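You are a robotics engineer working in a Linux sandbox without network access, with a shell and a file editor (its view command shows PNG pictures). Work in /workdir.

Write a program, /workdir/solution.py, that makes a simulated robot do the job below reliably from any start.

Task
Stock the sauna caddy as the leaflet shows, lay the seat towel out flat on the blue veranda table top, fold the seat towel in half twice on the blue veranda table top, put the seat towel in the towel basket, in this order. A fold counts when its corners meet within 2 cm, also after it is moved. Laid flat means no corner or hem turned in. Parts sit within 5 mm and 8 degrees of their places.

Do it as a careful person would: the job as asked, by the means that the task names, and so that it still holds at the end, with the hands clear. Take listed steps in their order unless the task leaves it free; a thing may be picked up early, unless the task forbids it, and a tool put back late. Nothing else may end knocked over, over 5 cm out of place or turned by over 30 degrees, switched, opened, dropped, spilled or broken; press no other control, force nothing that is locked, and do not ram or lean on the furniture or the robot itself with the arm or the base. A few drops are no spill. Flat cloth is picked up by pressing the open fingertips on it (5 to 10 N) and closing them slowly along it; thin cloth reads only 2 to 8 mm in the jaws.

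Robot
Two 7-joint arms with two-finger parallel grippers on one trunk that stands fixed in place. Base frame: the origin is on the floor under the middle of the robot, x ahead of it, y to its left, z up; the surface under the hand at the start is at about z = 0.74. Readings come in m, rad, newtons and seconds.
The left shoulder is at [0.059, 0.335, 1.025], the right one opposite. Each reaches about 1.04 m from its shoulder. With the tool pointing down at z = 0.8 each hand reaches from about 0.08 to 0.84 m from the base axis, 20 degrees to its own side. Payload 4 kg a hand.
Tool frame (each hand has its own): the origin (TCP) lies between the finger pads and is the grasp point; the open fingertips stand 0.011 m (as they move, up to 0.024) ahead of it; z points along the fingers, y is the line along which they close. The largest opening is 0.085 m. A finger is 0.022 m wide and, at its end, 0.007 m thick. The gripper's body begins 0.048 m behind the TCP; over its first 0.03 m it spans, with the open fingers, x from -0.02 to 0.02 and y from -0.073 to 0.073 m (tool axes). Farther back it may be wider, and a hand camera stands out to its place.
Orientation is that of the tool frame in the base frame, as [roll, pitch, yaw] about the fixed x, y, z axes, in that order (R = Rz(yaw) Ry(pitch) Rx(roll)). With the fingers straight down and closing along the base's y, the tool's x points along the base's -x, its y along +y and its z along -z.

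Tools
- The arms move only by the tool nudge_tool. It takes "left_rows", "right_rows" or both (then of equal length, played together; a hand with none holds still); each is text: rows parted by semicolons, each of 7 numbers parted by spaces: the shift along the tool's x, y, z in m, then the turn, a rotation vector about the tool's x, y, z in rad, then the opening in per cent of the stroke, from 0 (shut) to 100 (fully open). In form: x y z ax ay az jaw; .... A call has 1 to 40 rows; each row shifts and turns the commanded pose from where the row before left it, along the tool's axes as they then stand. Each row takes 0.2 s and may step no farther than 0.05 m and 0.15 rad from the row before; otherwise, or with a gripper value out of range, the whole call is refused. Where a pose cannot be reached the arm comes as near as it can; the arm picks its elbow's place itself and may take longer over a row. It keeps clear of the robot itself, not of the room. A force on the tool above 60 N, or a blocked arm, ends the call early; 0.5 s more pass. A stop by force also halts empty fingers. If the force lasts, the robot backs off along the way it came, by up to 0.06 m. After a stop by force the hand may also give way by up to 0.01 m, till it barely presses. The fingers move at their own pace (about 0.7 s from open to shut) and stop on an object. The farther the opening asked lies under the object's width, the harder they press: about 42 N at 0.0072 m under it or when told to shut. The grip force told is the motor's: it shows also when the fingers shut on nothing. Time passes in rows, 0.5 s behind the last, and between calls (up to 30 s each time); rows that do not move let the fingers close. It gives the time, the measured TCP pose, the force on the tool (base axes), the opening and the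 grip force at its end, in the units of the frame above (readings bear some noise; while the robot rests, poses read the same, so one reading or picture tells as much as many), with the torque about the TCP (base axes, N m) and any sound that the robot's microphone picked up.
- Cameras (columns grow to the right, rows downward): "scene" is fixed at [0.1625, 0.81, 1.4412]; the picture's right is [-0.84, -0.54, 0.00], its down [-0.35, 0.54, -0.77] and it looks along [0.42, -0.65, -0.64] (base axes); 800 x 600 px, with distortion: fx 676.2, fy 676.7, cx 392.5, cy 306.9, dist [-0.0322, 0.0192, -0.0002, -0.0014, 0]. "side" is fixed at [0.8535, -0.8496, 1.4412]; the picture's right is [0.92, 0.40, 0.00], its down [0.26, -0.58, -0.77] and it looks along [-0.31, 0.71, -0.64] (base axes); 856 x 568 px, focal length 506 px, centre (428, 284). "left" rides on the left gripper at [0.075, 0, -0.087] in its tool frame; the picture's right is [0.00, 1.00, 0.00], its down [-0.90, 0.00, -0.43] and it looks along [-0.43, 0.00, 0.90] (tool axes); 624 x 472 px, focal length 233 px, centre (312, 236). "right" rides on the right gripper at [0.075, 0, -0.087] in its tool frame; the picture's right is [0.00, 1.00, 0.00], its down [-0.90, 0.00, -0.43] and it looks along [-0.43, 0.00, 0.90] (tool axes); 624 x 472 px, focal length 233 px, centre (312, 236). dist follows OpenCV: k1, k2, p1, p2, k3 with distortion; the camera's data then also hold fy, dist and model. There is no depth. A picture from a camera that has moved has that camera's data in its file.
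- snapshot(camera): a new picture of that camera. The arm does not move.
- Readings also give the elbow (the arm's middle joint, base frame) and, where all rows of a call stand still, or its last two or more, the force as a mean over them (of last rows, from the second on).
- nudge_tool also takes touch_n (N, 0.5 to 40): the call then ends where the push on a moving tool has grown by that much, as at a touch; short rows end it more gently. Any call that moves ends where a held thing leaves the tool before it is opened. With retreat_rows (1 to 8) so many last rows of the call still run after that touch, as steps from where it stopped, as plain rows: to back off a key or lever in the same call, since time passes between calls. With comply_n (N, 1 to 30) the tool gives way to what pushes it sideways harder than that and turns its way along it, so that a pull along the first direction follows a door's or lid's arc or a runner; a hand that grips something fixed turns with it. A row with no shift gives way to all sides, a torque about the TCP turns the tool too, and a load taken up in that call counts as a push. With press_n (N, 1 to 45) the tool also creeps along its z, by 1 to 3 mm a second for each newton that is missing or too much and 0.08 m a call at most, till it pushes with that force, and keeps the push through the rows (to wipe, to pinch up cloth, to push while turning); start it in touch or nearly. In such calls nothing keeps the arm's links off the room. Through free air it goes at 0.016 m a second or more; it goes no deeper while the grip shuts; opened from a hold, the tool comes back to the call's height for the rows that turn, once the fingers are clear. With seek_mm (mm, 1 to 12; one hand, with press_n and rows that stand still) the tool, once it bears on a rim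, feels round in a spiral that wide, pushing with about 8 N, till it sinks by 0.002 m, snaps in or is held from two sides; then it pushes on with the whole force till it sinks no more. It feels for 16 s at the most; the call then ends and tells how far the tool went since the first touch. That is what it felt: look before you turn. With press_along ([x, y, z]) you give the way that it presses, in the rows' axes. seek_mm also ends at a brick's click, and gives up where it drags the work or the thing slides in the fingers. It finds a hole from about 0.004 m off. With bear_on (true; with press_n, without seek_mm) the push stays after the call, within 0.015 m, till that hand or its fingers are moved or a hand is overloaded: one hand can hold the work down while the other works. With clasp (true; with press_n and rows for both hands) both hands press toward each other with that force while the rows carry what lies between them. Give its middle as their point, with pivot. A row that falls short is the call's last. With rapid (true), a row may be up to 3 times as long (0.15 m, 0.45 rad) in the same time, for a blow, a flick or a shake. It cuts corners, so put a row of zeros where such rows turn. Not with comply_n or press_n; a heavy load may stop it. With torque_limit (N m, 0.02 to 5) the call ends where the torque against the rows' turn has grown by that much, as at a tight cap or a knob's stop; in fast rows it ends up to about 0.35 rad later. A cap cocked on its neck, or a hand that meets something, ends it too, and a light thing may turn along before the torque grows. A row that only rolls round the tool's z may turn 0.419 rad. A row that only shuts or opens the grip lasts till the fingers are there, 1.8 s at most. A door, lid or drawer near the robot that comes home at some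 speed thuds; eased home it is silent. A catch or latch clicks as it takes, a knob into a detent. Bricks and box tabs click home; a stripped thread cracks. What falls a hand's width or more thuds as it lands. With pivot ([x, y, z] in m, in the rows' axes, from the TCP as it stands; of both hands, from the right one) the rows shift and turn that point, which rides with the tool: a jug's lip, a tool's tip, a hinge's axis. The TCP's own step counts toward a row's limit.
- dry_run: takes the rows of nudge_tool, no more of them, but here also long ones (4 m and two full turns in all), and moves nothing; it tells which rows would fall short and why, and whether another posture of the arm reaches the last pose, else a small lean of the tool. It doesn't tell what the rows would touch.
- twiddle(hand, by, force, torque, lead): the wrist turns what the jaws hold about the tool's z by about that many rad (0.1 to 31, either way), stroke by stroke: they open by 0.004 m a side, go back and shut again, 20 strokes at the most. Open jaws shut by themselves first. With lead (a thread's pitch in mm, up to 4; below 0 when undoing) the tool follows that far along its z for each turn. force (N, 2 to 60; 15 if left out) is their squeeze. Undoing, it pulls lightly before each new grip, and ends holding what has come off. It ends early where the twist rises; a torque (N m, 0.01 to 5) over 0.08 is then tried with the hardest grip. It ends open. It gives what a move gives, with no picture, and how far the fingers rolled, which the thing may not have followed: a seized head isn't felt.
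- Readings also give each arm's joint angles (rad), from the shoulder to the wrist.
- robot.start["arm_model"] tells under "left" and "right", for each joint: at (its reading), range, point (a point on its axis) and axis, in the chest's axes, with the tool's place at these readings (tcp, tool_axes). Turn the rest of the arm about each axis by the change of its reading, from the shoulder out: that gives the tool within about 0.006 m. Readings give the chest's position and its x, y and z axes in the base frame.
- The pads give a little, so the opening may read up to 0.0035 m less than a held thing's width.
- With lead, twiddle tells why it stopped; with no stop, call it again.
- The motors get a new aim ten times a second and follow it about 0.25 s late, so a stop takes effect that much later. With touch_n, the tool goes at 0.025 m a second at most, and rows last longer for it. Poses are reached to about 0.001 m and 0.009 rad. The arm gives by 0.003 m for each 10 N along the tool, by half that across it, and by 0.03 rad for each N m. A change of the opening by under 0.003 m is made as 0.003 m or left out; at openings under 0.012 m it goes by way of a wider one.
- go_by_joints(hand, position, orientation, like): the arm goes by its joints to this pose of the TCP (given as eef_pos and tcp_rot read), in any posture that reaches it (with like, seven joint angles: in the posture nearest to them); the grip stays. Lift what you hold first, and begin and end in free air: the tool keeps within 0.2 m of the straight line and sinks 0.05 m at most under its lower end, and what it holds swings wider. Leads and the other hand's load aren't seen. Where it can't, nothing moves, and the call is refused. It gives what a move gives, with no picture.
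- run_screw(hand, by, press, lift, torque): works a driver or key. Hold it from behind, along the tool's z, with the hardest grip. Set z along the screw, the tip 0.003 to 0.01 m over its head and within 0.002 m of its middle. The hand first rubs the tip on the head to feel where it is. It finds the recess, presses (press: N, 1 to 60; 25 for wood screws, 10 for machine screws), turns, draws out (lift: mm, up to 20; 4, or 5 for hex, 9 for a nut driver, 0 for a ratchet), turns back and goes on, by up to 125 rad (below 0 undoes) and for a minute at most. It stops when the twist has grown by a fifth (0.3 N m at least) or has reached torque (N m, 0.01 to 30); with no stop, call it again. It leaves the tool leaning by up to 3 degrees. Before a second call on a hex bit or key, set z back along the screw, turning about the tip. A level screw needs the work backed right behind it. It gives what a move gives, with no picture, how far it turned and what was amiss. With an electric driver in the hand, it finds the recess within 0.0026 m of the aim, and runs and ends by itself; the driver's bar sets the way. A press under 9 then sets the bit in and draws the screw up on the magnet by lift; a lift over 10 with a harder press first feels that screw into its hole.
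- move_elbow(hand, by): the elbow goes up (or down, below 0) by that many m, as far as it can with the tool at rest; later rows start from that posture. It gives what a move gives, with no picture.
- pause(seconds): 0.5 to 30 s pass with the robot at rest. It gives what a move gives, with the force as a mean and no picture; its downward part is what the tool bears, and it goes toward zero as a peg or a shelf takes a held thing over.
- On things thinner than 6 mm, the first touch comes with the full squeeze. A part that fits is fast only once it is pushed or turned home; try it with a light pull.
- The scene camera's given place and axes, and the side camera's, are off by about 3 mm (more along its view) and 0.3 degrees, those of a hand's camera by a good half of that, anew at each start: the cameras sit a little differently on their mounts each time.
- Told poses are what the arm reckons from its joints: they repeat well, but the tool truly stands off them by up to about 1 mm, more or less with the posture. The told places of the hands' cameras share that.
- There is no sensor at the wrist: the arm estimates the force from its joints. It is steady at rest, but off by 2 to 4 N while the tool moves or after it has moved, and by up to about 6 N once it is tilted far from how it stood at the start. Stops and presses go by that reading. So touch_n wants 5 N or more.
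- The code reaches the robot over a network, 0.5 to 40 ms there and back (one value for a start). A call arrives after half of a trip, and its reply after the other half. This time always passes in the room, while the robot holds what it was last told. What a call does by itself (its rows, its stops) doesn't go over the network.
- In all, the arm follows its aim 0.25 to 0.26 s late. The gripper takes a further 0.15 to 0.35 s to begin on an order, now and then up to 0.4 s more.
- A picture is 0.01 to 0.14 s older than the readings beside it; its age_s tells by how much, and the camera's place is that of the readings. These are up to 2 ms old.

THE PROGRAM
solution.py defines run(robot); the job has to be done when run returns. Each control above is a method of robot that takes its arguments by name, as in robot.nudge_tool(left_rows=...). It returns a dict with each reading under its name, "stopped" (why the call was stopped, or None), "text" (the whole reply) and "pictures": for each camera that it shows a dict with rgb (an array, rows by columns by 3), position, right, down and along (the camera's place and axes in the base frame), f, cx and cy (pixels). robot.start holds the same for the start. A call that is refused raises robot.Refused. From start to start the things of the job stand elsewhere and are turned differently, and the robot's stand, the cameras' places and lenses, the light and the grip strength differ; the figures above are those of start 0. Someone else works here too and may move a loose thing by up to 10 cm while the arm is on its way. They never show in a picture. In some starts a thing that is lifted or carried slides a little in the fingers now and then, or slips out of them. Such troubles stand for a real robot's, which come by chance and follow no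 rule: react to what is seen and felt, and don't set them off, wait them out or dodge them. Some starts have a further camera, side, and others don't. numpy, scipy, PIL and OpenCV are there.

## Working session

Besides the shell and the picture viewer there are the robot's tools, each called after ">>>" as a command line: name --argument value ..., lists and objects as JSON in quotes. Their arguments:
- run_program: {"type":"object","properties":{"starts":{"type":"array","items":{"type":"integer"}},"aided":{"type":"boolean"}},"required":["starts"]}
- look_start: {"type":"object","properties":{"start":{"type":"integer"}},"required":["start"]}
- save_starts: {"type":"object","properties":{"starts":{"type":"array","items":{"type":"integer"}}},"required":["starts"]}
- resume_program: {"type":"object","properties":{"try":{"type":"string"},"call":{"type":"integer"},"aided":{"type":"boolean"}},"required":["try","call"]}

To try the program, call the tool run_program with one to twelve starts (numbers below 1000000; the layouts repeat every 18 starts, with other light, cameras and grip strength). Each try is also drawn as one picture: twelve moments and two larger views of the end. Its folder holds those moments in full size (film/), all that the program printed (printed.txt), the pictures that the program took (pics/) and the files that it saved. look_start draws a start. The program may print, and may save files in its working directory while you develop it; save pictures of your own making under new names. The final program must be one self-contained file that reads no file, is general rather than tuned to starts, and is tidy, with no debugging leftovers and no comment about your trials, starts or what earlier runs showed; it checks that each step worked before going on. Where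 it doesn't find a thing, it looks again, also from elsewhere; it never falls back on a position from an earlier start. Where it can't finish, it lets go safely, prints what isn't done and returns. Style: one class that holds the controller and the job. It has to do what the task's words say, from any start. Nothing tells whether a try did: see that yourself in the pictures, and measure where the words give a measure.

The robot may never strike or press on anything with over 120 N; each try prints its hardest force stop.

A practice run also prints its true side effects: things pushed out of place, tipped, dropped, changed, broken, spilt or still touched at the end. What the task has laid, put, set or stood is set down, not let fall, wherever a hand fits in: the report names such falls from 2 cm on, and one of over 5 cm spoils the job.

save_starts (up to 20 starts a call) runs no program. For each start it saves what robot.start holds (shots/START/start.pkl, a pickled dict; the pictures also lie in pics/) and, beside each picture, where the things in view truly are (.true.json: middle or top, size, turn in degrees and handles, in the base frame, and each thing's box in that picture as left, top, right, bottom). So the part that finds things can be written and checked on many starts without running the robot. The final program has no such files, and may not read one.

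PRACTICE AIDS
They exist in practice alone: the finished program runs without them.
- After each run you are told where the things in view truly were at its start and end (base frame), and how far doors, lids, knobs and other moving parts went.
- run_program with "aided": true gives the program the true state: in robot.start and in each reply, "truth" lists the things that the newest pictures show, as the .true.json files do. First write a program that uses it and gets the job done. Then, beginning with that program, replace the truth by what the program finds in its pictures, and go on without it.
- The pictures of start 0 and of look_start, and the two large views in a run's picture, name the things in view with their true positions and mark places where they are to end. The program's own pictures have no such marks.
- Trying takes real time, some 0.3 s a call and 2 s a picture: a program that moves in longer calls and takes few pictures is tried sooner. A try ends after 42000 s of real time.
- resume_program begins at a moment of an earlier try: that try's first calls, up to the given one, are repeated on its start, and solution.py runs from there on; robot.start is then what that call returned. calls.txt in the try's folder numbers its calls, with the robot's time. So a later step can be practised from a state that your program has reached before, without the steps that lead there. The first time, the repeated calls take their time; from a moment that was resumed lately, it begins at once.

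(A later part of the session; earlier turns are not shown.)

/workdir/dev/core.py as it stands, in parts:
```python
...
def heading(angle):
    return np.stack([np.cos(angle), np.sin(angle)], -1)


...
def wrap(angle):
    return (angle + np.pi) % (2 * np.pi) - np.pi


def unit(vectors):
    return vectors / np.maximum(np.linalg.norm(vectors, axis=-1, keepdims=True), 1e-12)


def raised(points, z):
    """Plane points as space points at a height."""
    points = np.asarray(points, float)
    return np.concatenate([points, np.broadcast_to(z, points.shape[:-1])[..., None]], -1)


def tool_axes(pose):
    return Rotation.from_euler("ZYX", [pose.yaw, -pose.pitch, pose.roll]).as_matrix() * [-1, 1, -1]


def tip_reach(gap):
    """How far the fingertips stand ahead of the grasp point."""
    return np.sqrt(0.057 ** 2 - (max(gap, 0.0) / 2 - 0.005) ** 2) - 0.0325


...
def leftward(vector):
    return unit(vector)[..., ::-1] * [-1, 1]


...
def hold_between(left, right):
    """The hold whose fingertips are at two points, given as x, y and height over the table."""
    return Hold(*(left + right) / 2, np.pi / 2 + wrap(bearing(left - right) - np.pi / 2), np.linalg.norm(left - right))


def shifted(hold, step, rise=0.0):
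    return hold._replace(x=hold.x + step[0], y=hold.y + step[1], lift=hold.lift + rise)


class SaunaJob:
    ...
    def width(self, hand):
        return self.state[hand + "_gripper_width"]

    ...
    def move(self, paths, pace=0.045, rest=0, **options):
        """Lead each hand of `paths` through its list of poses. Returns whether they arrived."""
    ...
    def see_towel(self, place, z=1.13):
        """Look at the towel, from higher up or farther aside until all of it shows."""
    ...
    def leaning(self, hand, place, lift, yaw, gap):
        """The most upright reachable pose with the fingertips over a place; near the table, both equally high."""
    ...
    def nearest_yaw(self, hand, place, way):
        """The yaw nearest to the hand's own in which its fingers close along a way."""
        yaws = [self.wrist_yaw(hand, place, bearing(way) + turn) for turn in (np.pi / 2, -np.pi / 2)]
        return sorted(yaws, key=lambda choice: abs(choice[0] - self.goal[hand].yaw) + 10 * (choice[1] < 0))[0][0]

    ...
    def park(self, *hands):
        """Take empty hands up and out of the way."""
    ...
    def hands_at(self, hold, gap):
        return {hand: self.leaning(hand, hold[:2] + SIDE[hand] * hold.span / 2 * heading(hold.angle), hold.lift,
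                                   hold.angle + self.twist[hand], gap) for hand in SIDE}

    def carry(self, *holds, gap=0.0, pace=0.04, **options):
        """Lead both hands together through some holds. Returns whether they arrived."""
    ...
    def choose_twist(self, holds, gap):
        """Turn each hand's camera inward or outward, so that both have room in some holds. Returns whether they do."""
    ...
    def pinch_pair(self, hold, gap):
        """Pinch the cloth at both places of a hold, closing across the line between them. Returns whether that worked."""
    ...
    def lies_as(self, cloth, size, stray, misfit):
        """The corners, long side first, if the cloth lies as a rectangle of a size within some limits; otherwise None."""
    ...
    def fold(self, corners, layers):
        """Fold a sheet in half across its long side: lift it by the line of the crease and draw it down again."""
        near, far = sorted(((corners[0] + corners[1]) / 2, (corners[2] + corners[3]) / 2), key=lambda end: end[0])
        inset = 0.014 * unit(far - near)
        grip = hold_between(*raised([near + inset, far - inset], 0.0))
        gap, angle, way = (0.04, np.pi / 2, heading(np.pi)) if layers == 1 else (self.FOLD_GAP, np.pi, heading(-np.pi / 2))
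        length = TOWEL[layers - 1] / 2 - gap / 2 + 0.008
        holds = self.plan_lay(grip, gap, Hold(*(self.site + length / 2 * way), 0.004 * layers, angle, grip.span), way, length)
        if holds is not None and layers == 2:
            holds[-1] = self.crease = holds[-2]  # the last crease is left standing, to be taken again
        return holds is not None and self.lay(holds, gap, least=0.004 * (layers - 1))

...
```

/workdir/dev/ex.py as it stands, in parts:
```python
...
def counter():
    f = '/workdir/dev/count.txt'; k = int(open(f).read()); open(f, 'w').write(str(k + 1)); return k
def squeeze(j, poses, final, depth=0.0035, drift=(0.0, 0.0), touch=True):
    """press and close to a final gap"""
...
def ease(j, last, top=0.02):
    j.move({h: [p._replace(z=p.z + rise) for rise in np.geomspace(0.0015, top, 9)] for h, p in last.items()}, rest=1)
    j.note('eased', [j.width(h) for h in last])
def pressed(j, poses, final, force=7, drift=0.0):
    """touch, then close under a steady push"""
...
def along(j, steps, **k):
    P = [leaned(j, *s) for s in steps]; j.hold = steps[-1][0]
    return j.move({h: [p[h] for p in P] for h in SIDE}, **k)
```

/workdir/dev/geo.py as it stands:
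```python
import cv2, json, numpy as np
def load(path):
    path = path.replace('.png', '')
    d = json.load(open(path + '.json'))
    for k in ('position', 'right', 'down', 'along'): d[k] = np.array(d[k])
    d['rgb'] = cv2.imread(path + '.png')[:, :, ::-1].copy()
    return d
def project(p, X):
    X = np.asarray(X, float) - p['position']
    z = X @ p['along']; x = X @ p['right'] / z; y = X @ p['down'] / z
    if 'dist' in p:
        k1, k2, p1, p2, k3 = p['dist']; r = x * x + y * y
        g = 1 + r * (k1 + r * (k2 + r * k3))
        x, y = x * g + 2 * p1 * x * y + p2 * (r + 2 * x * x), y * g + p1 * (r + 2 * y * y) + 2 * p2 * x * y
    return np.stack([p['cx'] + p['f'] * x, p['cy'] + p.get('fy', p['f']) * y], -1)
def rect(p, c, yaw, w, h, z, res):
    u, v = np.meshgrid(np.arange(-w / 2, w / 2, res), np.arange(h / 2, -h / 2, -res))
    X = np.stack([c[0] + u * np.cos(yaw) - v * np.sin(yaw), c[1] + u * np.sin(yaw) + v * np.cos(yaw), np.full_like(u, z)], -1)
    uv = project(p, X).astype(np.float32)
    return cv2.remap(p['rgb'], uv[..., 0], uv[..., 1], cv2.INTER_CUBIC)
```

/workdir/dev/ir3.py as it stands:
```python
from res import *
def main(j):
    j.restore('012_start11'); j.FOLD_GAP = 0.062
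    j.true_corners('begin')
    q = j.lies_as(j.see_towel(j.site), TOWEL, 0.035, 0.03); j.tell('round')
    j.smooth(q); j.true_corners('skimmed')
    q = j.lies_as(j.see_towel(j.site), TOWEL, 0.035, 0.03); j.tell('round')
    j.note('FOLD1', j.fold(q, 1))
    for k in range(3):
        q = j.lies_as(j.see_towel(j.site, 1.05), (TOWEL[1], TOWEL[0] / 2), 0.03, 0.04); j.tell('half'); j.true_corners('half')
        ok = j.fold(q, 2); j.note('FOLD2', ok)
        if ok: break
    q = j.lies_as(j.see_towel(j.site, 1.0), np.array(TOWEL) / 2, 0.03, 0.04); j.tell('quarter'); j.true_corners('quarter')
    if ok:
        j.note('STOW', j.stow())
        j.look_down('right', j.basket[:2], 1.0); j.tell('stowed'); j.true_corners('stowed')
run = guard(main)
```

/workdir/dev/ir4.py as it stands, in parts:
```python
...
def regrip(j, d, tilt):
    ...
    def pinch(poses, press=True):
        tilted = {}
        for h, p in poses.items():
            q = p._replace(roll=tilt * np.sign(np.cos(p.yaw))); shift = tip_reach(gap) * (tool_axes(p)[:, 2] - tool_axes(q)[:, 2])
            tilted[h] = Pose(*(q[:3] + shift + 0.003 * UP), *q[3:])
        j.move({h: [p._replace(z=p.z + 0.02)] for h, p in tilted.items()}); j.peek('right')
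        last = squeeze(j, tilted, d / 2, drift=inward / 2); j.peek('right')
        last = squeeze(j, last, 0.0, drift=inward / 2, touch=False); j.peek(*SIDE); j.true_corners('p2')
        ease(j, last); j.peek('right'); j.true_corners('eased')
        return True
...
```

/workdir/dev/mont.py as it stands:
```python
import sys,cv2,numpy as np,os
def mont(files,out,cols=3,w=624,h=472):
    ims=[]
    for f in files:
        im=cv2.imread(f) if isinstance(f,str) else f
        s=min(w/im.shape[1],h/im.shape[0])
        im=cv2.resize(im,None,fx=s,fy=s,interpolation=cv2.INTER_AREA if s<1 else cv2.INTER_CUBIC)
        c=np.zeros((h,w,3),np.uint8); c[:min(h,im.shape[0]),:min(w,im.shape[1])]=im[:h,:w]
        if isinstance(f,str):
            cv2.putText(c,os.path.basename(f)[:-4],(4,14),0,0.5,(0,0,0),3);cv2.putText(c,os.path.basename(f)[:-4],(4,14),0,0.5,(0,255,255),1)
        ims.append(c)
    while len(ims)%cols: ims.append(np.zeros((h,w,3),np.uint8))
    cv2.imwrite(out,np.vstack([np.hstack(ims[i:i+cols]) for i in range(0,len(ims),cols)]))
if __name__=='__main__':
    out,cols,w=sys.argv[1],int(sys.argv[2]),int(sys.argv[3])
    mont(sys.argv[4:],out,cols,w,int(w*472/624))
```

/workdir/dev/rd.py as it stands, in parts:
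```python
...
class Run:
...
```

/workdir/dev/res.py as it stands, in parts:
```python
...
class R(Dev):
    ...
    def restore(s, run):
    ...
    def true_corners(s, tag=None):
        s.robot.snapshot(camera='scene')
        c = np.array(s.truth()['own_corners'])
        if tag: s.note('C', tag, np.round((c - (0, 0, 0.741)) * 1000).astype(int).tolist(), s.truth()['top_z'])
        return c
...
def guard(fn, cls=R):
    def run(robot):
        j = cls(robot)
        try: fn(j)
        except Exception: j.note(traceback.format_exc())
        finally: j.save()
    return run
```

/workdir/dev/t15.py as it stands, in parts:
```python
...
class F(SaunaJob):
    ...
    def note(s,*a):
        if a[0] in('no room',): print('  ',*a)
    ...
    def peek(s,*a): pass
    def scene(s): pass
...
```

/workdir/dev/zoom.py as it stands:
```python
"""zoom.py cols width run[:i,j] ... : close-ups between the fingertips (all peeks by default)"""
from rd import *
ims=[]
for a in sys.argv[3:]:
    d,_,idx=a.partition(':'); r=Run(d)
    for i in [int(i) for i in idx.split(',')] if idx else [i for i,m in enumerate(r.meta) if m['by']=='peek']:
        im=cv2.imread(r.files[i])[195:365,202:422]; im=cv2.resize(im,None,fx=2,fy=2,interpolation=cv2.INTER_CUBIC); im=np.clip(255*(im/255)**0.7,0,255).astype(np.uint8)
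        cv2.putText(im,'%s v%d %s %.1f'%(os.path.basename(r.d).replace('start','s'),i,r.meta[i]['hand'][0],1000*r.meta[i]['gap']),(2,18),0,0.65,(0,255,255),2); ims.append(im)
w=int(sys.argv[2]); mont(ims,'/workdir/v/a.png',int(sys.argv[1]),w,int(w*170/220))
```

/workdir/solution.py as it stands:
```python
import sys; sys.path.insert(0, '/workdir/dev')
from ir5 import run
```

```bash
cd /workdir; cat >> dev/ex.py <<'E'
def tilted_at(j, hold, gap, tilt):
    """hands at a hold with the fingers pointing a little along the horizontal vector tilt (its length is the angle)"""
    out = {}
    for h, p in j.hands_at(hold, gap).items():
        a = np.linalg.norm(tilt); axes = Rotation.from_rotvec(np.cross(-UP, raised(tilt, 0.0))).as_matrix() @ tool_axes(p)
        yaw, pitch, roll = Rotation.from_matrix(axes * [-1, 1, -1]).as_euler('ZYX')
        low = lambda A: np.abs(A[2, :2]) @ (0.011, gap / 2 + 0.005)
        shift = tip_reach(gap) * (tool_axes(p)[:, 2] - axes[:, 2]) + (low(axes) - low(tool_axes(p))) * UP
        out[h] = Pose(*(p[:3] + shift), p.yaw + wrap(yaw - p.yaw), -pitch, roll, gap)
    return out
def path(j, steps, **k):
    P = [tilted_at(j, *s) for s in steps]; j.hold = steps[-1][0]
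    return j.move({h: [p[h] for p in P] for h in SIDE}, **k)
def spread(c):
    return int(1000 * cdist(c, c).max())
def quarter(j, tag):
    corners = j.lies_as(j.see_towel(j.site, 1.0), np.array(TOWEL) / 2, 0.06, 0.07); j.note('==', tag, spread(j.true_corners(tag))); return corners
def edge_pinch(j, a, b, inward, d, tilt, inset=0.014, beyond=0.012, depth=0.0035):
    """a: right end, b: left end"""
    way = unit(b - a); gap = d + beyond; mid = (d - beyond) / 2 * inward
    grip = hold_between(*raised([b - inset * way + mid, a + inset * way + mid], 0.0))
    j.note('twist', j.choose_twist([grip], gap), j.twist)
    def pinch(poses, press=True):
        tilted = tilted_at(j, grip, gap, tilt * inward)
        j.move({h: [p._replace(z=p.z + 0.02)] for h, p in tilted.items()}); j.peek('right')
        last = squeeze(j, tilted, d / 2, depth, drift=inward / 2); j.peek('right')
        last = squeeze(j, last, 0.0, drift=inward / 2, touch=False); j.true_corners('p2')
        ease(j, last); j.peek(*SIDE)
        return True
    j.pinch = pinch
    j.pinch_pair(grip, gap)
    j.hold = shifted(j.hold, gap / 2 * inward)
E
cat > dev/ir6.py <<'E'
from ex import *
def middle(j, extra, gap):
    corners = j.lies_as(j.see_towel(j.site, 1.05), (TOWEL[1], TOWEL[0] / 2), 0.03, 0.04)
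    near, far = sorted(((corners[0] + corners[1]) / 2, (corners[2] + corners[3]) / 2), key=lambda end: end[0]); way = heading(-np.pi / 2)
    inset = 0.014 * unit(far - near); grip = hold_between(*raised([near + inset, far - inset], 0.0))
    length = TOWEL[1] / 2 - 0.4 * (gap + extra); lean = 0.0
    end = Hold(*(j.site + length / 2 * way), 0.006, np.pi, grip.span); j.choose_twist([grip, end], 0.085)
    def pinch(poses, press=True):
        last = pressed(j, poses, 0.085 - extra)
        small = j.hands_at(grip, gap)
        j.move({h: [p._replace(z=p.z + 0.02), p._replace(z=p.z + 0.02, gap=gap)] for h, p in last.items()}, rest=3)
        last = pressed(j, small, 0.0); ease(j, last)
        return True
    j.pinch = pinch
    j.pinch_pair(grip, 0.085)
    high = shifted(end, -(length + 0.06) * way, length + 0.03)
    j.carry(j.hold._replace(lift=0.05), j.hold._replace(lift=high.lift), high, rest=5); j.true_corners('hung')
    j.carry(high._replace(lift=length + 0.01), shifted(end, -length * way, length - 0.025), pace=0.02)
    along(j, [(shifted(end, -0.07 * way, 0.06), 0.0, lean), (shifted(end, -0.02 * way, 0.015), 0.0, lean), (end, 0.0, lean)], pace=0.025)
    along(j, [(shifted(end, 0.025 * way), 0.02, lean)], rest=3)
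    along(j, [(shifted(end, 0.04 * way, 0.03), 0.02, lean), (shifted(end, 0.04 * way, 0.15), 0.02, 0.0)]); j.park(*SIDE)
def rehang(j, corners, d, tilt):
    a, b = sorted(sorted(corners, key=lambda c: c[0])[:2], key=lambda c: c[1]); inward = -leftward(b - a)
    edge_pinch(j, a, b, inward, d, tilt)
    start = j.hold; X = np.array([1.0, 0.0])
    j.carry(shifted(start, 0.03 * X, 0.06), shifted(start, 0.15 * X, 0.2), shifted(start, 0.17 * X, 0.24), rest=5); j.true_corners('hung'); j.peek('right'); j.note([j.width(h) for h in SIDE])
    j.carry(j.hold._replace(lift=0.17), shifted(start, -0.01 * X)._replace(lift=0.03), shifted(start, -0.06 * X)._replace(lift=0.01), pace=0.025); j.true_corners('down')
    j.carry(shifted(j.hold, -0.025 * X), gap=0.03, rest=3); j.peek('right')
    j.carry(shifted(j.hold, -0.01 * X, 0.03), j.hold._replace(lift=0.15), gap=0.03); j.park(*SIDE)
def main(j):
    j.restore('012_start11'); k = counter(); f, g = VARIANTS[k % len(VARIANTS)]
    j.note('VAR', f, g); middle(j, *f)
    rehang(j, quarter(j, 'fold'), *g); quarter(j, 'again')
VARIANTS = [((0.022, 0.028), (0.045, 0.07))]
run = guard(main)
E
echo 0 > dev/count.txt; sed -i 's/ir5/ir6/' solution.py; sed -i "s/Pose(\*(q\[:3\] + shift + 0.003/&/" dev/ex.py; cd /tmp; python - <<'E'
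import sys; sys.path.insert(0,'/workdir/dev')
from ex import *
class J(SaunaJob):
    def __init__(s): s.twist={'left':0.0,'right':0.0}
j=J(); P=tilted_at(j,Hold(0.45,0,0,np.pi/2,0.137),0.05,np.array([0.07,0.0]))
for h,p in P.items(): print(h,np.round(p,3),tool_axes(p)[:,2])
E
grep -n "tilt" /workdir/dev/ir3.py | head
```

```text
left [ 0.449  0.068  0.763  1.571 -0.    -0.07   0.05 ] [ 0.0699  0.     -0.9976]
right [ 0.449 -0.068  0.762  0.47   0.062 -0.032  0.05 ] [ 0.0699 -0.     -0.9976]
```

>>> resume_program --try "015_start11" --call 245 --aided true

```text
start 11: the program ran to its end; ended at 528 s after 51 calls; force stops 0; side effects: none; picture: runs/025_start11/film.png
truly, at the start (base frame, m): sauna caddy middle [0.518, 0.431, 0.751], turned -89.0 degrees; brown scent bottle middle [0.473, 0.252, 0.785], turned -10.0 degrees; green scent bottle middle [0.456, 0.054, 0.785], turned 76.0 degrees; grey scent bottle middle [0.583, 0.138, 0.785], turned 20.0 degrees; foot balm pot middle [0.299, 0.191, 0.766], turned 135.0 degrees; round yellow soap middle [0.364, 0.019, 0.758], turned -65.0 degrees; round bath brush middle [0.482, 0.181, 0.773], turned -59.0 degrees; berry cordial can middle [0.591, 0.212, 0.786], turned 46.0 degrees; berry cordial can middle [0.641, -0.006, 0.786], turned 26.0 degrees; seat towel middle [0.446, -0.115, 0.759], its own corners [[0.456, -0.01, 0.741], [0.511, -0.158, 0.741], [0.392, -0.23, 0.742], [0.347, -0.063, 0.756]], 27% lying open; blue veranda table top top [0.62, -0.05, 0.74], turned -90.0 degrees; towel basket top [0.538, -0.43, 0.745], turned -114.0 degrees; towel basket middle [0.538, -0.43, 0.76], turned -114.0 degrees; sauna caddy leaflet middle [0.83, 0.223, 0.873], turned -95.0 degrees
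truly, at the end (base frame, m): sauna caddy middle [0.518, 0.431, 0.751], turned -89.0 degrees; brown scent bottle middle [0.561, 0.468, 0.793], turned -92.0 degrees; green scent bottle middle [0.563, 0.397, 0.793], turned 136.0 degrees; grey scent bottle middle [0.483, 0.466, 0.793], turned 19.0 degrees; foot balm pot middle [0.484, 0.395, 0.774], turned 135.0 degrees; round yellow soap middle [0.405, 0.463, 0.766], turned -65.0 degrees; round bath brush middle [0.407, 0.393, 0.781], turned -59.0 degrees; berry cordial can middle [0.639, 0.399, 0.794], turned 39.0 degrees; berry cordial can middle [0.637, 0.47, 0.794], turned 25.0 degrees; seat towel middle [0.417, -0.006, 0.745], its own corners [[0.527, 0.069, 0.748], [0.526, 0.074, 0.743], [0.523, 0.074, 0.741], [0.516, 0.052, 0.741]], 26% lying open; blue veranda table top top [0.62, -0.05, 0.74], turned -90.0 degrees; towel basket top [0.538, -0.43, 0.745], turned -114.0 degrees; towel basket middle [0.538, -0.43, 0.76], turned -114.0 degrees; sauna caddy leaflet middle [0.83, 0.223, 0.873], turned -95.0 degrees
```

```bash
cd /workdir; tail -n +6 runs/025_start11/log.txt; python dev/zoom.py 6 290 025_start11
```

```text
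[0 v-1 t429 r0] VAR (0.022, 0.028) (0.045, 0.07)
[2 v0 t430 r1] sheet [ 8. -0.  5.  3.] stray 4.7 area 1.037
[9 v0 t451 r35] pressed 0.063 [(0.0644, 7.6), (0.0644, 9.4)]
  [10] STOP stopped in row 2 (left hand): the held thing left the tool; the commanded pose is now the measured one
[13 v0 t457 r73] pressed 0.0 [(0.0047, 7.5), (0.0068, 7.1)]
[14 v0 t459 r94] eased [0.0047, 0.0065]
[16 v0 t462 r117] C hung [[599, 162, 34], [591, 154, 28], [589, 153, 25], [594, 146, 31]] 0.939
[23 v1 t480 r176] sheet [6. 8. 5. 7.] stray 3.5 area 1.09
[24 v1 t480 r177] C fold [[601, 84, 8], [595, 87, 5], [595, 83, 2], [600, 71, 0]] 0.762
[24 v1 t480 r177] == fold 17
[24 v1 t480 r177] twist True {'left': 3.141592653589793, 'right': -6.283185307179586}
[33 v2 t502 r221] squeeze 0.022 [(0.0223, 10.1), (0.022, 9.2)]
[35 v3 t505 r239] squeeze 0.0 [(0.0104, 19.8), (0.0068, 16.9)]
[36 v3 t505 r240] C p2 [[598, 82, 9], [593, 87, 5], [594, 83, 2], [599, 72, 0]] 0.786
[37 v3 t507 r259] eased [0.0061, 0.0065]
[41 v5 t511 r284] C hung [[620, 87, 89], [615, 88, 88], [615, 87, 86], [612, 63, 72]] 1.04
[42 v6 t511 r284] [0.0061, 0.0065]
[44 v6 t515 r312] C down [[544, 79, 7], [543, 85, 2], [538, 84, 0], [533, 63, 0]] 0.792
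[50 v8 t528 r332] sheet [-3. 14.  3.  5.] stray 2.6 area 1.071
[51 v8 t528 r333] C again [[527, 69, 7], [526, 74, 2], [523, 74, 0], [516, 52, 0]] 0.769
[51 v8 t528 r333] == again 24
```

View /workdir/v/a.png

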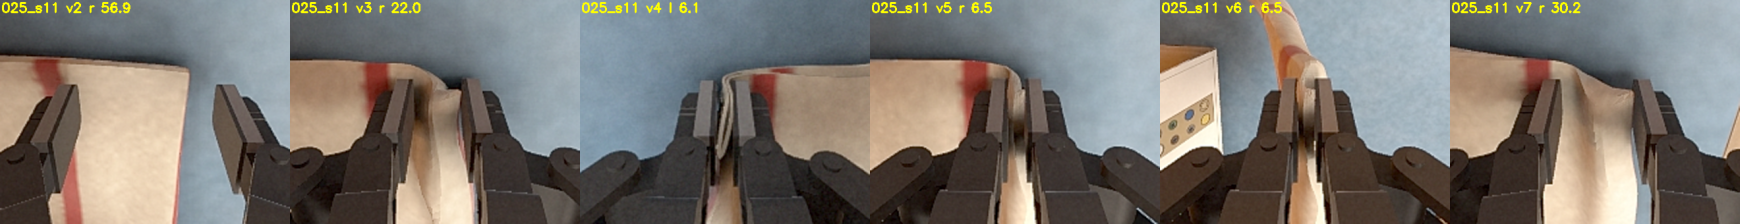

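```bash
cd /workdir; python - <<'E'
import sys; sys.path.insert(0,'dev')
from rd import *
r=Run('025_start11')
a=cv2.imread(r.files[4])[200:320,260:360]; a=cv2.resize(a,None,fx=5,fy=5,interpolation=cv2.INTER_CUBIC)
ims=[a]
for i in (1,8):
    b=cv2.imread(r.files[i])[60:300,190:430]; ims.append(cv2.resize(b,(600,600),interpolation=cv2.INTER_CUBIC))
im=np.hstack(ims); cv2.imwrite('v/a.png',np.clip(255*(im/255)**0.8,0,255).astype(np.uint8))
E
```

```text
(no output)
```

View /workdir/v/a.png

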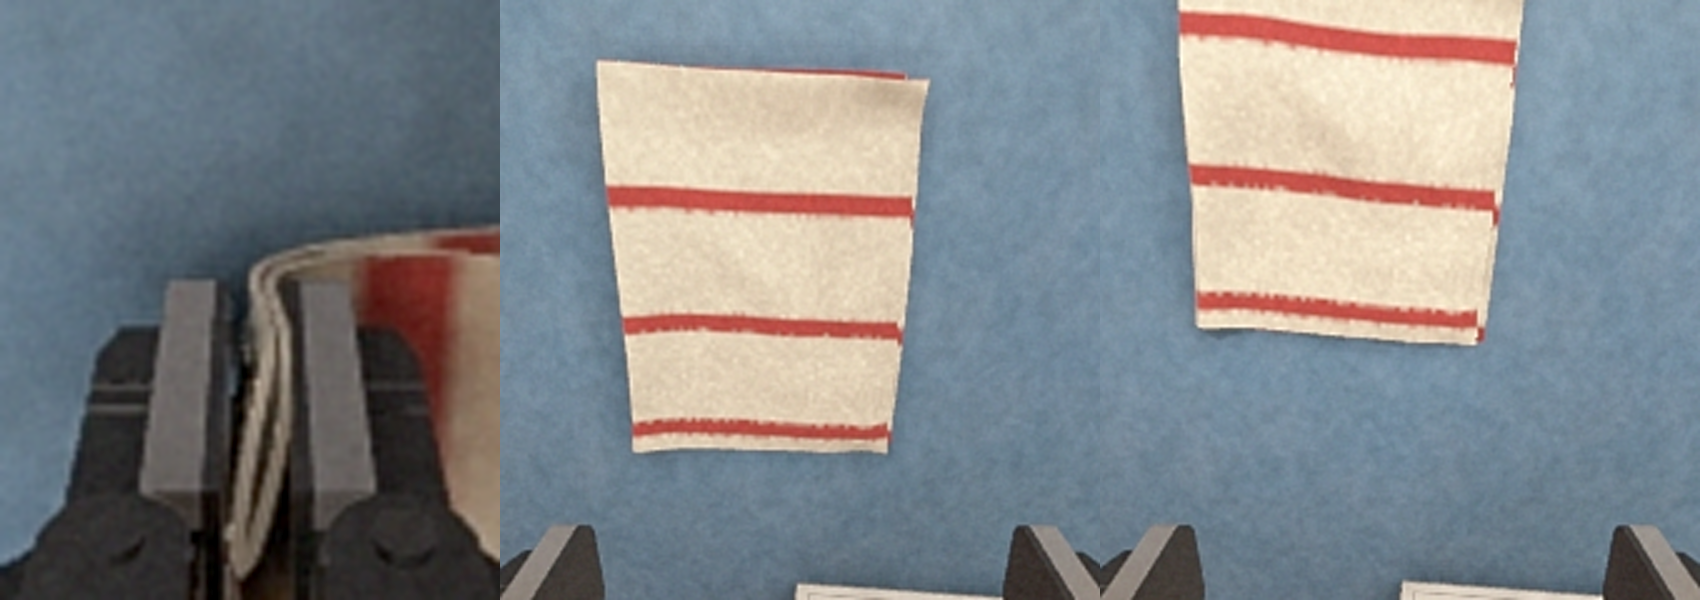

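```bash
cd /workdir
cat dev/ir3.py | sed -n '/def classic/,/^def main/p'; cat runs/015_start11/log.txt | tail -n +6 | head -30; cat dev/ir2.py 2>/dev/null | head -30; ls dev
```

```text
[1 v-1 t364 r1] C begin [[320, 266, 6], [327, -155, 19], [653, -159, 8], [648, 264, 0]] 0.76
[3 v0 t365 r2] sheet [ 3. -3. -2.  3.] stray 11.2 area 1.007
[3 v0 t365 r2] T round open 0.99 top 0.76 [[0.32, 0.266, 0.747], [0.327, -0.155, 0.76], [0.653, -0.159, 0.749], [0.648, 0.264, 0.741]]
[4 v0 t368 r5] skim {'left': array([0.31, 0.28, 0.77, 0.79]), 'right': array([ 0.67, -0.18,  0.77, -2.36])}
[7 v0 t376 r17] skim {'left': array([0.67, 0.29, 0.77, 2.36]), 'right': array([ 0.31, -0.18,  0.77, -0.79])}
[12 v0 t389 r34] C skimmed [[320, 268, 3], [321, -161, 9], [653, -158, 8], [655, 273, 3]] 0.751
[14 v1 t391 r37] sheet [ 5.  0. -1.  2.] stray 5.5 area 1.017
[14 v1 t391 r37] T round open 0.99 top 0.751 [[0.32, 0.268, 0.744], [0.321, -0.161, 0.75], [0.653, -0.158, 0.749], [0.655, 0.273, 0.744]]
[19 v1 t404 r50] touch left [ 0.338  0.053  0.762  3.157 -0.     0.     0.04 ] 0.0017
[20 v1 t406 r55] touch right [0.641 0.057 0.762 0.015 0.    0.    0.04 ] 0.0019
[21 v1 t408 r68] shut [(0.0058, [-0.3, 0.8, 6.8]), (0.0025, [1.6, -0.4, 4.4])]
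[22 v1 t411 r81] eased [0.0025, 0.0025]
[25 v3 t417 r117] hung True [0.0025, 0.0025]
[32 v5 t427 r155] FOLD1 True
[34 v6 t429 r157] sheet [ 9. -1.  4.  3.] stray 5.4 area 1.034
[34 v6 t429 r157] T half open 0.5 top 0.755 [[0.581, 0.19, 0.747], [0.575, 0.19, 0.741], [0.576, -0.139, 0.741], [0.577, -0.144, 0.743]]
[35 v6 t429 r158] C half [[581, 190, 6], [575, 190, 0], [576, -139, 0], [577, -144, 2]] 0.755
[40 v6 t447 r174] touch left [ 0.382  0.028  0.758 -0.011  0.    -0.     0.062] 0.0025
[41 v6 t448 r181] touch right [ 0.57   0.026  0.758 -3.153 -0.    -0.     0.062] 0.0029
[42 v6 t451 r199] shut [(0.0047, [1.8, 0.9, 6.7]), (0.013, [1.4, -2.0, 4.9])]
[43 v6 t454 r216] eased [0.0043, 0.013]
[46 v8 t456 r234] hung True [0.0043, 0.013]
[53 v10 t469 r272] FOLD2 True
[55 v11 t472 r275] sheet [-2. -6. 67. 95.] stray 76.9 area 1.302
[55 v11 t472 r275] T quarter open 0.31 top 0.779 [[0.594, 0.09, 0.749], [0.458, 0.173, 0.741], [0.472, 0.08, 0.741], [0.581, 0.072, 0.751]]
[56 v11 t472 r276] C quarter [[594, 90, 8], [458, 173, 0], [472, 80, 0], [581, 72, 10]] 0.779
[62 v11 t492 r307] shut [(0.0065, [1.8, 1.4, 3.8]), (0.0, [1.6, -1.6, -0.2])]
[63 v11 t495 r322] eased [0.0029, 0.0]
[67 v13 t502 r335] STOW False
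[69 v14 t504 r337] T stowed open 0.3 top 0.781 [[0.584, 0.072, 0.745], [0.463, 0.167, 0.741], [0.474, 0.077, 0.741], [0.581, 0.047, 0.749]]
from res import *
def pad(j, hand, place, way, gap=0.0):
    yaws = [j.wrist_yaw(hand, place, bearing(way) + k * np.pi / 2) for k in (1, -1)]
    yaw = min(yaws, key=lambda c: abs(c[0] - j.goal[hand].yaw) + 10 * (c[1] < 0.35))[0]
    return lambda p, z: j.leaning(hand, p, z, yaw, gap, level=True)
def skim(j, c, ks):
    mid = c[:, :2].mean(0); paths = {}
    for k in ks:
        hand = 'left' if c[k, 1] > mid[1] else 'right'
        out = unit(unit(c[k, :2] - c[k - 1, :2]) + unit(c[k, :2] - c[(k + 1) % 4, :2]))
        at = pad(j, hand, c[k, :2], out); p = c[k, :2]
        paths[hand] = [at(p - 0.06 * out, 0.08), at(p - 0.06 * out, 0.02), at(p - 0.06 * out, 0.0045), at(p + 0.02 * out, 0.0045), at(p + 0.02 * out, 0.08)]
    j.move({h: p[:2] for h, p in paths.items()}); j.move({h: p[2:] for h, p in paths.items()}, pace=0.02)
def close(j, poses, depth, steps, wig):
    t0 = j.robot.t
    for hand, pose in poses.items(): j.go(hand, pose._replace(z=pose.z - 0.006), touch_n=6)
    hz = [round(1000 * (j.tool(h)[0][2] - p.z), 1) for h, p in poses.items()]
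    low = {h: p._replace(z=j.tool(h)[0][2] - depth) for h, p in poses.items()}
    j.move({h: [p] for h, p in low.items()}, rest=2); f0 = [j.state[h + '_ft_force'][2] for h in poses]; t1 = j.robot.t
    j.move({h: [p._replace(x=p.x + wig * (k % 2), gap=p.gap * (1 - k / steps)) for k in range(1, steps + 1)] for h, p in low.items()}, rest=3)
    w0 = [j.width(h) for h in poses]; f1 = [j.state[h + '_ft_force'][2] for h in poses]; t2 = j.robot.t
    j.move({h: [p._replace(z=p.z + 0.0015 * k, gap=0) for k in range(1, 9)] for h, p in low.items()}, rest=2)
    j.note('PINCH', round(poses['left'].gap, 3), depth, steps, wig, 'touch', hz, 'F', f0, f1, 'w', w0, 'lifted', [j.width(h) for h in poses], 'time', round(t2 - t1, 1))
    j.peek('right')
    j.move({h: [p._replace(gap=0, z=p.z + 0.001)] for h, p in low.items()})
    j.move({h: [p._replace(z=p.z + 0.0005)] for h, p in low.items()}, rest=4)
def main(j):
    j.restore('012_start11')
    c = j.true_corners('begin'); j.park(*SIDE)
    skim(j, c, (0, 1)); skim(j, c, (2, 3)); j.park(*SIDE); j.true_corners('skimmed')
__pycache__
air.py
core.py
core_012.py
corn.py
count.txt
crop.py
devjob.py
ex.py
fake.py
geo.py
ir1.py
ir2.py
ir3.py
ir4.py
ir5.py
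ir6.py
lg.py
lib0.py
mont.py
rd.py
res.py
rounds.py
t1.py
t10.py
t11.py
t12.py
t13.py
t14.py
t15.py
t16.py
t17.py
t2.py
t3.py
t4.py
t5.py
t6.py
t7.py
t8.py
t9.py
top.py
tw1.py
tw2.py
tw3.py
zoom.py
```

```bash
cd /workdir; cat > dev/ir7.py <<'E'
from ex import *
def curl(j, corner, inward, along, gap, depth):
    hand = 'right' if corner[1] < j.site[1] else 'left'
    place = corner + 0.014 * along + depth * inward
    pose = j.leaning(hand, place, 0.0, j.nearest_yaw(hand, place, inward), gap)
    j.go(hand, j.leaning(hand, place, 0.14, pose.yaw, gap), pose._replace(z=pose.z + 0.02), rest=1)
    j.pinch({hand: pose})
    j.go(hand, j.leaning(hand, place, 0.003, pose.yaw, 0.0), j.leaning(hand, place - 0.018 * inward, 0.004, pose.yaw, 0.036), rest=3)
    j.park(hand); j.true_corners('curled')
def classic(j, d, tilt):
    c = j.lies_as(j.see_towel(j.site, 1.05), (TOWEL[1], TOWEL[0] / 2), 0.03, 0.04); j.true_corners('half')
    low, high = (sorted(side, key=lambda p: p[0]) for side in np.split(c[np.argsort(c[:, 1])], 2))
    inward = leftward(low[1] - low[0])
    edge_pinch(j, low[1], low[0], inward, d, tilt)
    way = unit(high[1] - high[0]); back = -leftward(way) * d
    end = hold_between(*raised([high[0] + 0.014 * way + back, high[1] - 0.014 * way + back], 0.007)); start = j.hold
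    arc = [Hold(*(np.array(start) + (1 - np.cos(a)) / 2 * np.subtract(end, start))) for a in np.linspace(0, np.pi, 9)[1:]]
    arc = [shifted(h, (0, 0), 0.07 * np.sin(a)) for h, a in zip(arc, np.linspace(0, np.pi, 9)[1:])]
    j.carry(*arc, pace=0.025, rest=2); j.true_corners('down'); j.peek('right')
    j.carry(shifted(end, 0.006 * inward), gap=0.016, rest=3); j.peek('right')
    j.carry(shifted(end, (d + 0.02) * inward, 0.004), gap=0.016, pace=0.015); j.true_corners('open')
    j.carry(j.hold._replace(lift=0.15), gap=0.016); j.park(*SIDE)
def main(j):
    j.restore('012_start11'); k = counter(); f, g = VARIANTS[k % len(VARIANTS)]
    j.note('VAR', f, g)
    c = j.lies_as(j.see_towel(j.site), TOWEL, 0.03, 0.04); k = int(np.argmax(c @ (1, -1)))
    legs = sorted((c[k - 1] - c[k], c[(k + 1) % 4] - c[k]), key=np.linalg.norm)
    curl(j, c[k], unit(legs[0]), unit(legs[1]), *f)
    j.note('fold1', j.fold(c, 1))
    classic(j, *g); quarter(j, 'fold')
VARIANTS = [((0.04, 0.018), (0.035, 0.05))]
run = guard(main)
E
echo 0 > dev/count.txt; sed -i 's/ir6/ir7/' solution.py; sed -n 222,226p runs/015_start11/calls.txt | cut -c1-150
```

```text
222 389.1 s snapshot
223 391.4 s nudge_tool
224 391.5 s snapshot
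225 393.8 s nudge_tool
226 396.7 s nudge_tool
```

>>> resume_program --try "015_start11" --call 224 --aided true

```text
start 11: the program ran to its end; ended at 451 s after 30 calls; force stops 0; side effects: none; picture: runs/026_start11/film.png
truly, at the start (base frame, m): sauna caddy middle [0.518, 0.431, 0.751], turned -89.0 degrees; brown scent bottle middle [0.473, 0.252, 0.785], turned -10.0 degrees; green scent bottle middle [0.456, 0.054, 0.785], turned 76.0 degrees; grey scent bottle middle [0.583, 0.138, 0.785], turned 20.0 degrees; foot balm pot middle [0.299, 0.191, 0.766], turned 135.0 degrees; round yellow soap middle [0.364, 0.019, 0.758], turned -65.0 degrees; round bath brush middle [0.482, 0.181, 0.773], turned -59.0 degrees; berry cordial can middle [0.591, 0.212, 0.786], turned 46.0 degrees; berry cordial can middle [0.641, -0.006, 0.786], turned 26.0 degrees; seat towel middle [0.446, -0.115, 0.759], its own corners [[0.456, -0.01, 0.741], [0.511, -0.158, 0.741], [0.392, -0.23, 0.742], [0.347, -0.063, 0.756]], 27% lying open; blue veranda table top top [0.62, -0.05, 0.74], turned -90.0 degrees; towel basket top [0.538, -0.43, 0.745], turned -114.0 degrees; towel basket middle [0.538, -0.43, 0.76], turned -114.0 degrees; sauna caddy leaflet middle [0.83, 0.223, 0.873], turned -95.0 degrees
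truly, at the end (base frame, m): sauna caddy middle [0.518, 0.431, 0.751], turned -89.0 degrees; brown scent bottle middle [0.561, 0.468, 0.793], turned -92.0 degrees; green scent bottle middle [0.563, 0.397, 0.793], turned 136.0 degrees; grey scent bottle middle [0.483, 0.466, 0.793], turned 19.0 degrees; foot balm pot middle [0.484, 0.395, 0.774], turned 135.0 degrees; round yellow soap middle [0.405, 0.463, 0.766], turned -65.0 degrees; round bath brush middle [0.407, 0.393, 0.781], turned -59.0 degrees; berry cordial can middle [0.639, 0.399, 0.794], turned 39.0 degrees; berry cordial can middle [0.637, 0.47, 0.794], turned 25.0 degrees; seat towel middle [0.487, -0.003, 0.757], its own corners [[0.44, 0.14, 0.741], [0.442, 0.064, 0.741], [0.57, -0.009, 0.746], [0.558, 0.019, 0.75]], 19% lying open; blue veranda table top top [0.62, -0.05, 0.74], turned -90.0 degrees; towel basket top [0.538, -0.43, 0.745], turned -114.0 degrees; towel basket middle [0.538, -0.43, 0.76], turned -114.0 degrees; sauna caddy leaflet middle [0.83, 0.223, 0.873], turned -95.0 degrees
```

```bash
cd /workdir; tail -n +6 runs/026_start11/log.txt; python dev/zoom.py 6 290 026_start11
```

```text
[0 v-1 t392 r0] VAR (0.04, 0.018) (0.035, 0.05)
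[2 v0 t393 r1] sheet [ 5.  1. -0.  3.] stray 3.8 area 1.019
[4 v0 t398 r7] touch right [ 0.636 -0.146  0.762 -1.565 -0.     0.     0.04 ] 0.0016
[5 v0 t401 r14] shut [(0.0022, [1.8, -0.1, 5.0])]
[6 v0 t403 r23] eased [0.0022]
[10 v1 t409 r32] C curled [[323, 261, 3], [337, -170, 9], [658, -155, 13], [658, 268, 3]] 0.754
[15 v1 t421 r42] touch left [ 0.337  0.053  0.762  3.156 -0.     0.     0.04 ] 0.0019
[16 v1 t423 r47] touch right [0.642 0.057 0.762 0.014 0.    0.    0.04 ] 0.0017
[17 v1 t426 r56] shut [(0.0061, [1.0, -1.4, 7.9]), (0.0025, [1.1, -1.0, 3.8])]
[18 v1 t428 r65] eased [0.0011, 0.0025]
  [21] STOP stopped in row 25 (left hand): the held thing left the tool; the commanded pose is now the measured one
[21 v3 t433 r85] hung False [0.0, 0.0025]
[27 v3 t449 r119] fold1 False
[29 v4 t451 r121] sheet [-104.  -81. -116.  -50.] stray 24.0 area 0.4
[30 v4 t451 r122] C half [[440, 140, 0], [442, 64, 0], [570, -9, 5], [558, 19, 9]] 0.796
[30 v4 t451 r122] Traceback (most recent call last):
  File "/workdir/dev/res.py", line 33, in run
    try: fn(j)
         ~~^^^
  File "/workdir/dev/ir7.py", line 30, in main
    classic(j, *g); quarter(j, 'fold')
    ~~~~~~~^^^^^^^
  File "/workdir/dev/ir7.py", line 12, in classic
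    low, high = (sorted(side, key=lambda p: p[0]) for side in np.split(c[np.argsort(c[:, 1])], 2))
                                                                                    ~^^^^^^
TypeError: 'NoneType' object is not subscriptable
```

View /workdir/v/a.png

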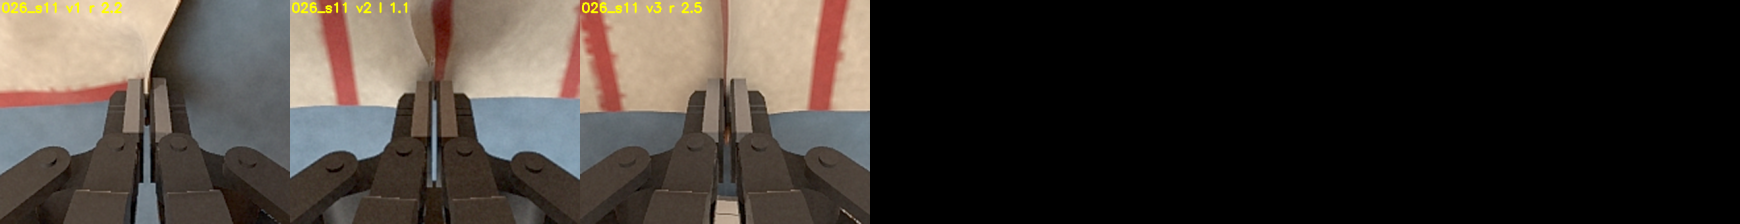

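```bash
cd /workdir
sed -i 's/gap, angle, way = (0.04, np.pi \/ 2, heading(np.pi)) if layers == 1/gap, angle, way = (0.054, np.pi \/ 2, heading(np.pi)) if layers == 1/' dev/core.py
python - <<'E'
s=open('/workdir/dev/ir7.py').read()
s=s.replace("def curl(j, corner, inward, along, gap, depth):","def curl(j, corner, inward, along, gap, depth, out, wide):")
s=s.replace("place - 0.018 * inward, 0.004, pose.yaw, 0.036)","place - out * inward, 0.004, pose.yaw, wide)")
s=s.replace("VARIANTS = [((0.04, 0.018), (0.035, 0.05))]","VARIANTS = [((0.04, 0.018, 0.004, 0.03), (0.05, 0.05))]")
open('/workdir/dev/ir7.py','w').write(s)
E
echo 0 > dev/count.txt
```

```text
(no output)
```

>>> resume_program --try "015_start11" --call 224 --aided true

```text
start 11: the program ran to its end; ended at 449 s after 31 calls; force stops 0; side effects: none; picture: runs/027_start11/film.png
truly, at the start (base frame, m): sauna caddy middle [0.518, 0.431, 0.751], turned -89.0 degrees; brown scent bottle middle [0.473, 0.252, 0.785], turned -10.0 degrees; green scent bottle middle [0.456, 0.054, 0.785], turned 76.0 degrees; grey scent bottle middle [0.583, 0.138, 0.785], turned 20.0 degrees; foot balm pot middle [0.299, 0.191, 0.766], turned 135.0 degrees; round yellow soap middle [0.364, 0.019, 0.758], turned -65.0 degrees; round bath brush middle [0.482, 0.181, 0.773], turned -59.0 degrees; berry cordial can middle [0.591, 0.212, 0.786], turned 46.0 degrees; berry cordial can middle [0.641, -0.006, 0.786], turned 26.0 degrees; seat towel middle [0.446, -0.115, 0.759], its own corners [[0.456, -0.01, 0.741], [0.511, -0.158, 0.741], [0.392, -0.23, 0.742], [0.347, -0.063, 0.756]], 27% lying open; blue veranda table top top [0.62, -0.05, 0.74], turned -90.0 degrees; towel basket top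 [0.538, -0.43, 0.745], turned -114.0 degrees; towel basket middle [0.538, -0.43, 0.76], turned -114.0 degrees; sauna caddy leaflet middle [0.83, 0.223, 0.873], turned -95.0 degrees
truly, at the end (base frame, m): sauna caddy middle [0.518, 0.431, 0.751], turned -89.0 degrees; brown scent bottle middle [0.561, 0.468, 0.793], turned -92.0 degrees; green scent bottle middle [0.563, 0.397, 0.793], turned 136.0 degrees; grey scent bottle middle [0.483, 0.466, 0.793], turned 19.0 degrees; foot balm pot middle [0.484, 0.395, 0.774], turned 135.0 degrees; round yellow soap middle [0.405, 0.463, 0.766], turned -65.0 degrees; round bath brush middle [0.407, 0.393, 0.781], turned -59.0 degrees; berry cordial can middle [0.639, 0.399, 0.794], turned 39.0 degrees; berry cordial can middle [0.637, 0.47, 0.794], turned 25.0 degrees; seat towel middle [0.468, 0.013, 0.743], its own corners [[0.566, 0.184, 0.744], [0.55, 0.122, 0.741], [0.555, -0.17, 0.741], [0.559, -0.151, 0.745]], 50% lying open; blue veranda table top top [0.62, -0.05, 0.74], turned -90.0 degrees; towel basket top [0.538, -0.43, 0.745], turned -114.0 degrees; towel basket middle [0.538, -0.43, 0.76], turned -114.0 degrees; sauna caddy leaflet middle [0.83, 0.223, 0.873], turned -95.0 degrees
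```

```bash
cd /workdir; tail -n +6 runs/027_start11/log.txt; python dev/zoom.py 6 290 027_start11
```

```text
[0 v-1 t392 r0] VAR (0.04, 0.018, 0.004, 0.03) (0.05, 0.05)
[2 v0 t393 r1] sheet [-1.  2.  5.  1.] stray 5.3 area 1.018
[4 v0 t398 r8] touch right [ 0.635 -0.146  0.762 -1.565 -0.     0.     0.04 ] 0.0015
[5 v0 t401 r14] shut [(0.0086, [2.3, -0.7, 5.2])]
[6 v0 t403 r22] eased [0.0025]
[10 v1 t409 r33] C curled [[321, 262, 3], [339, -170, 9], [659, -154, 18], [657, 269, 3]] 0.759
[15 v1 t423 r44] touch left [ 0.337  0.053  0.76   3.156 -0.     0.     0.054] 0.0018
[16 v1 t425 r49] touch right [0.641 0.057 0.76  0.015 0.    0.    0.054] 0.0016
[17 v1 t428 r60] shut [(0.0032, [-0.1, 0.3, 6.8]), (0.0032, [2.4, -1.5, 3.7])]
[18 v1 t430 r70] eased [0.0029, 0.0032]
[21 v3 t436 r94] hung True [0.0029, 0.0032]
[28 v5 t446 r128] fold1 True
[30 v6 t449 r130] sheet [ 23.  15.   4. -12.] stray 32.9 area 1.035
[31 v6 t449 r130] C half [[566, 184, 3], [550, 122, 0], [555, -170, 0], [559, -151, 4]] 0.765
[31 v6 t449 r130] Traceback (most recent call last):
  File "/workdir/dev/res.py", line 33, in run
    try: fn(j)
         ~~^^^
  File "/workdir/dev/ir7.py", line 30, in main
    classic(j, *g); quarter(j, 'fold')
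    ~~~~~~~^^^^^^^
  File "/workdir/dev/ir7.py", line 12, in classic
    low, high = (sorted(side, key=lambda p: p[0]) for side in np.split(c[np.argsort(c[:, 1])], 2))
                                                                                    ~^^^^^^
TypeError: 'NoneType' object is not subscriptable
```

View /workdir/v/a.png

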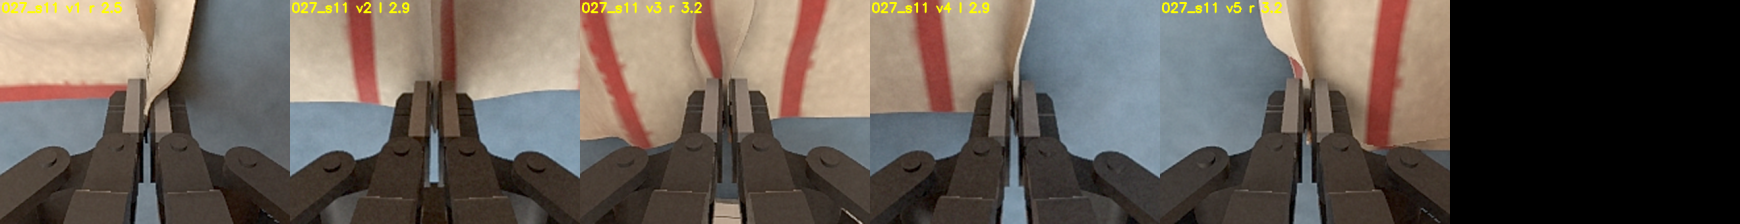

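```bash
cd /workdir; ls runs/027_start11/pics; python - <<'E'
import sys; sys.path.insert(0,'dev')
from rd import *
import glob
r=Run('027_start11')
sc=sorted(glob.glob('runs/027_start11/pics/*scene.png'))
ims=[cv2.resize(cv2.imread(f)[130:430,220:620],(560,420),interpolation=cv2.INTER_CUBIC) for f in sc[-3:-1]]
ims.append(cv2.resize(cv2.imread(r.files[6])[60:300,150:470],(560,420),interpolation=cv2.INTER_CUBIC))
cv2.imwrite('v/a.png',np.hstack(ims))
E
```

```text
266_left.json
266_left.png
268_left.json
268_left.png
273_right.json
273_right.png
276_scene.json
276_scene.png
285_left.json
285_left.png
286_right.json
286_right.png
289_scene.json
289_scene.png
291_left.json
291_left.png
292_right.json
292_right.png
297_left.json
297_left.png
298_scene.json
298_scene.png
```

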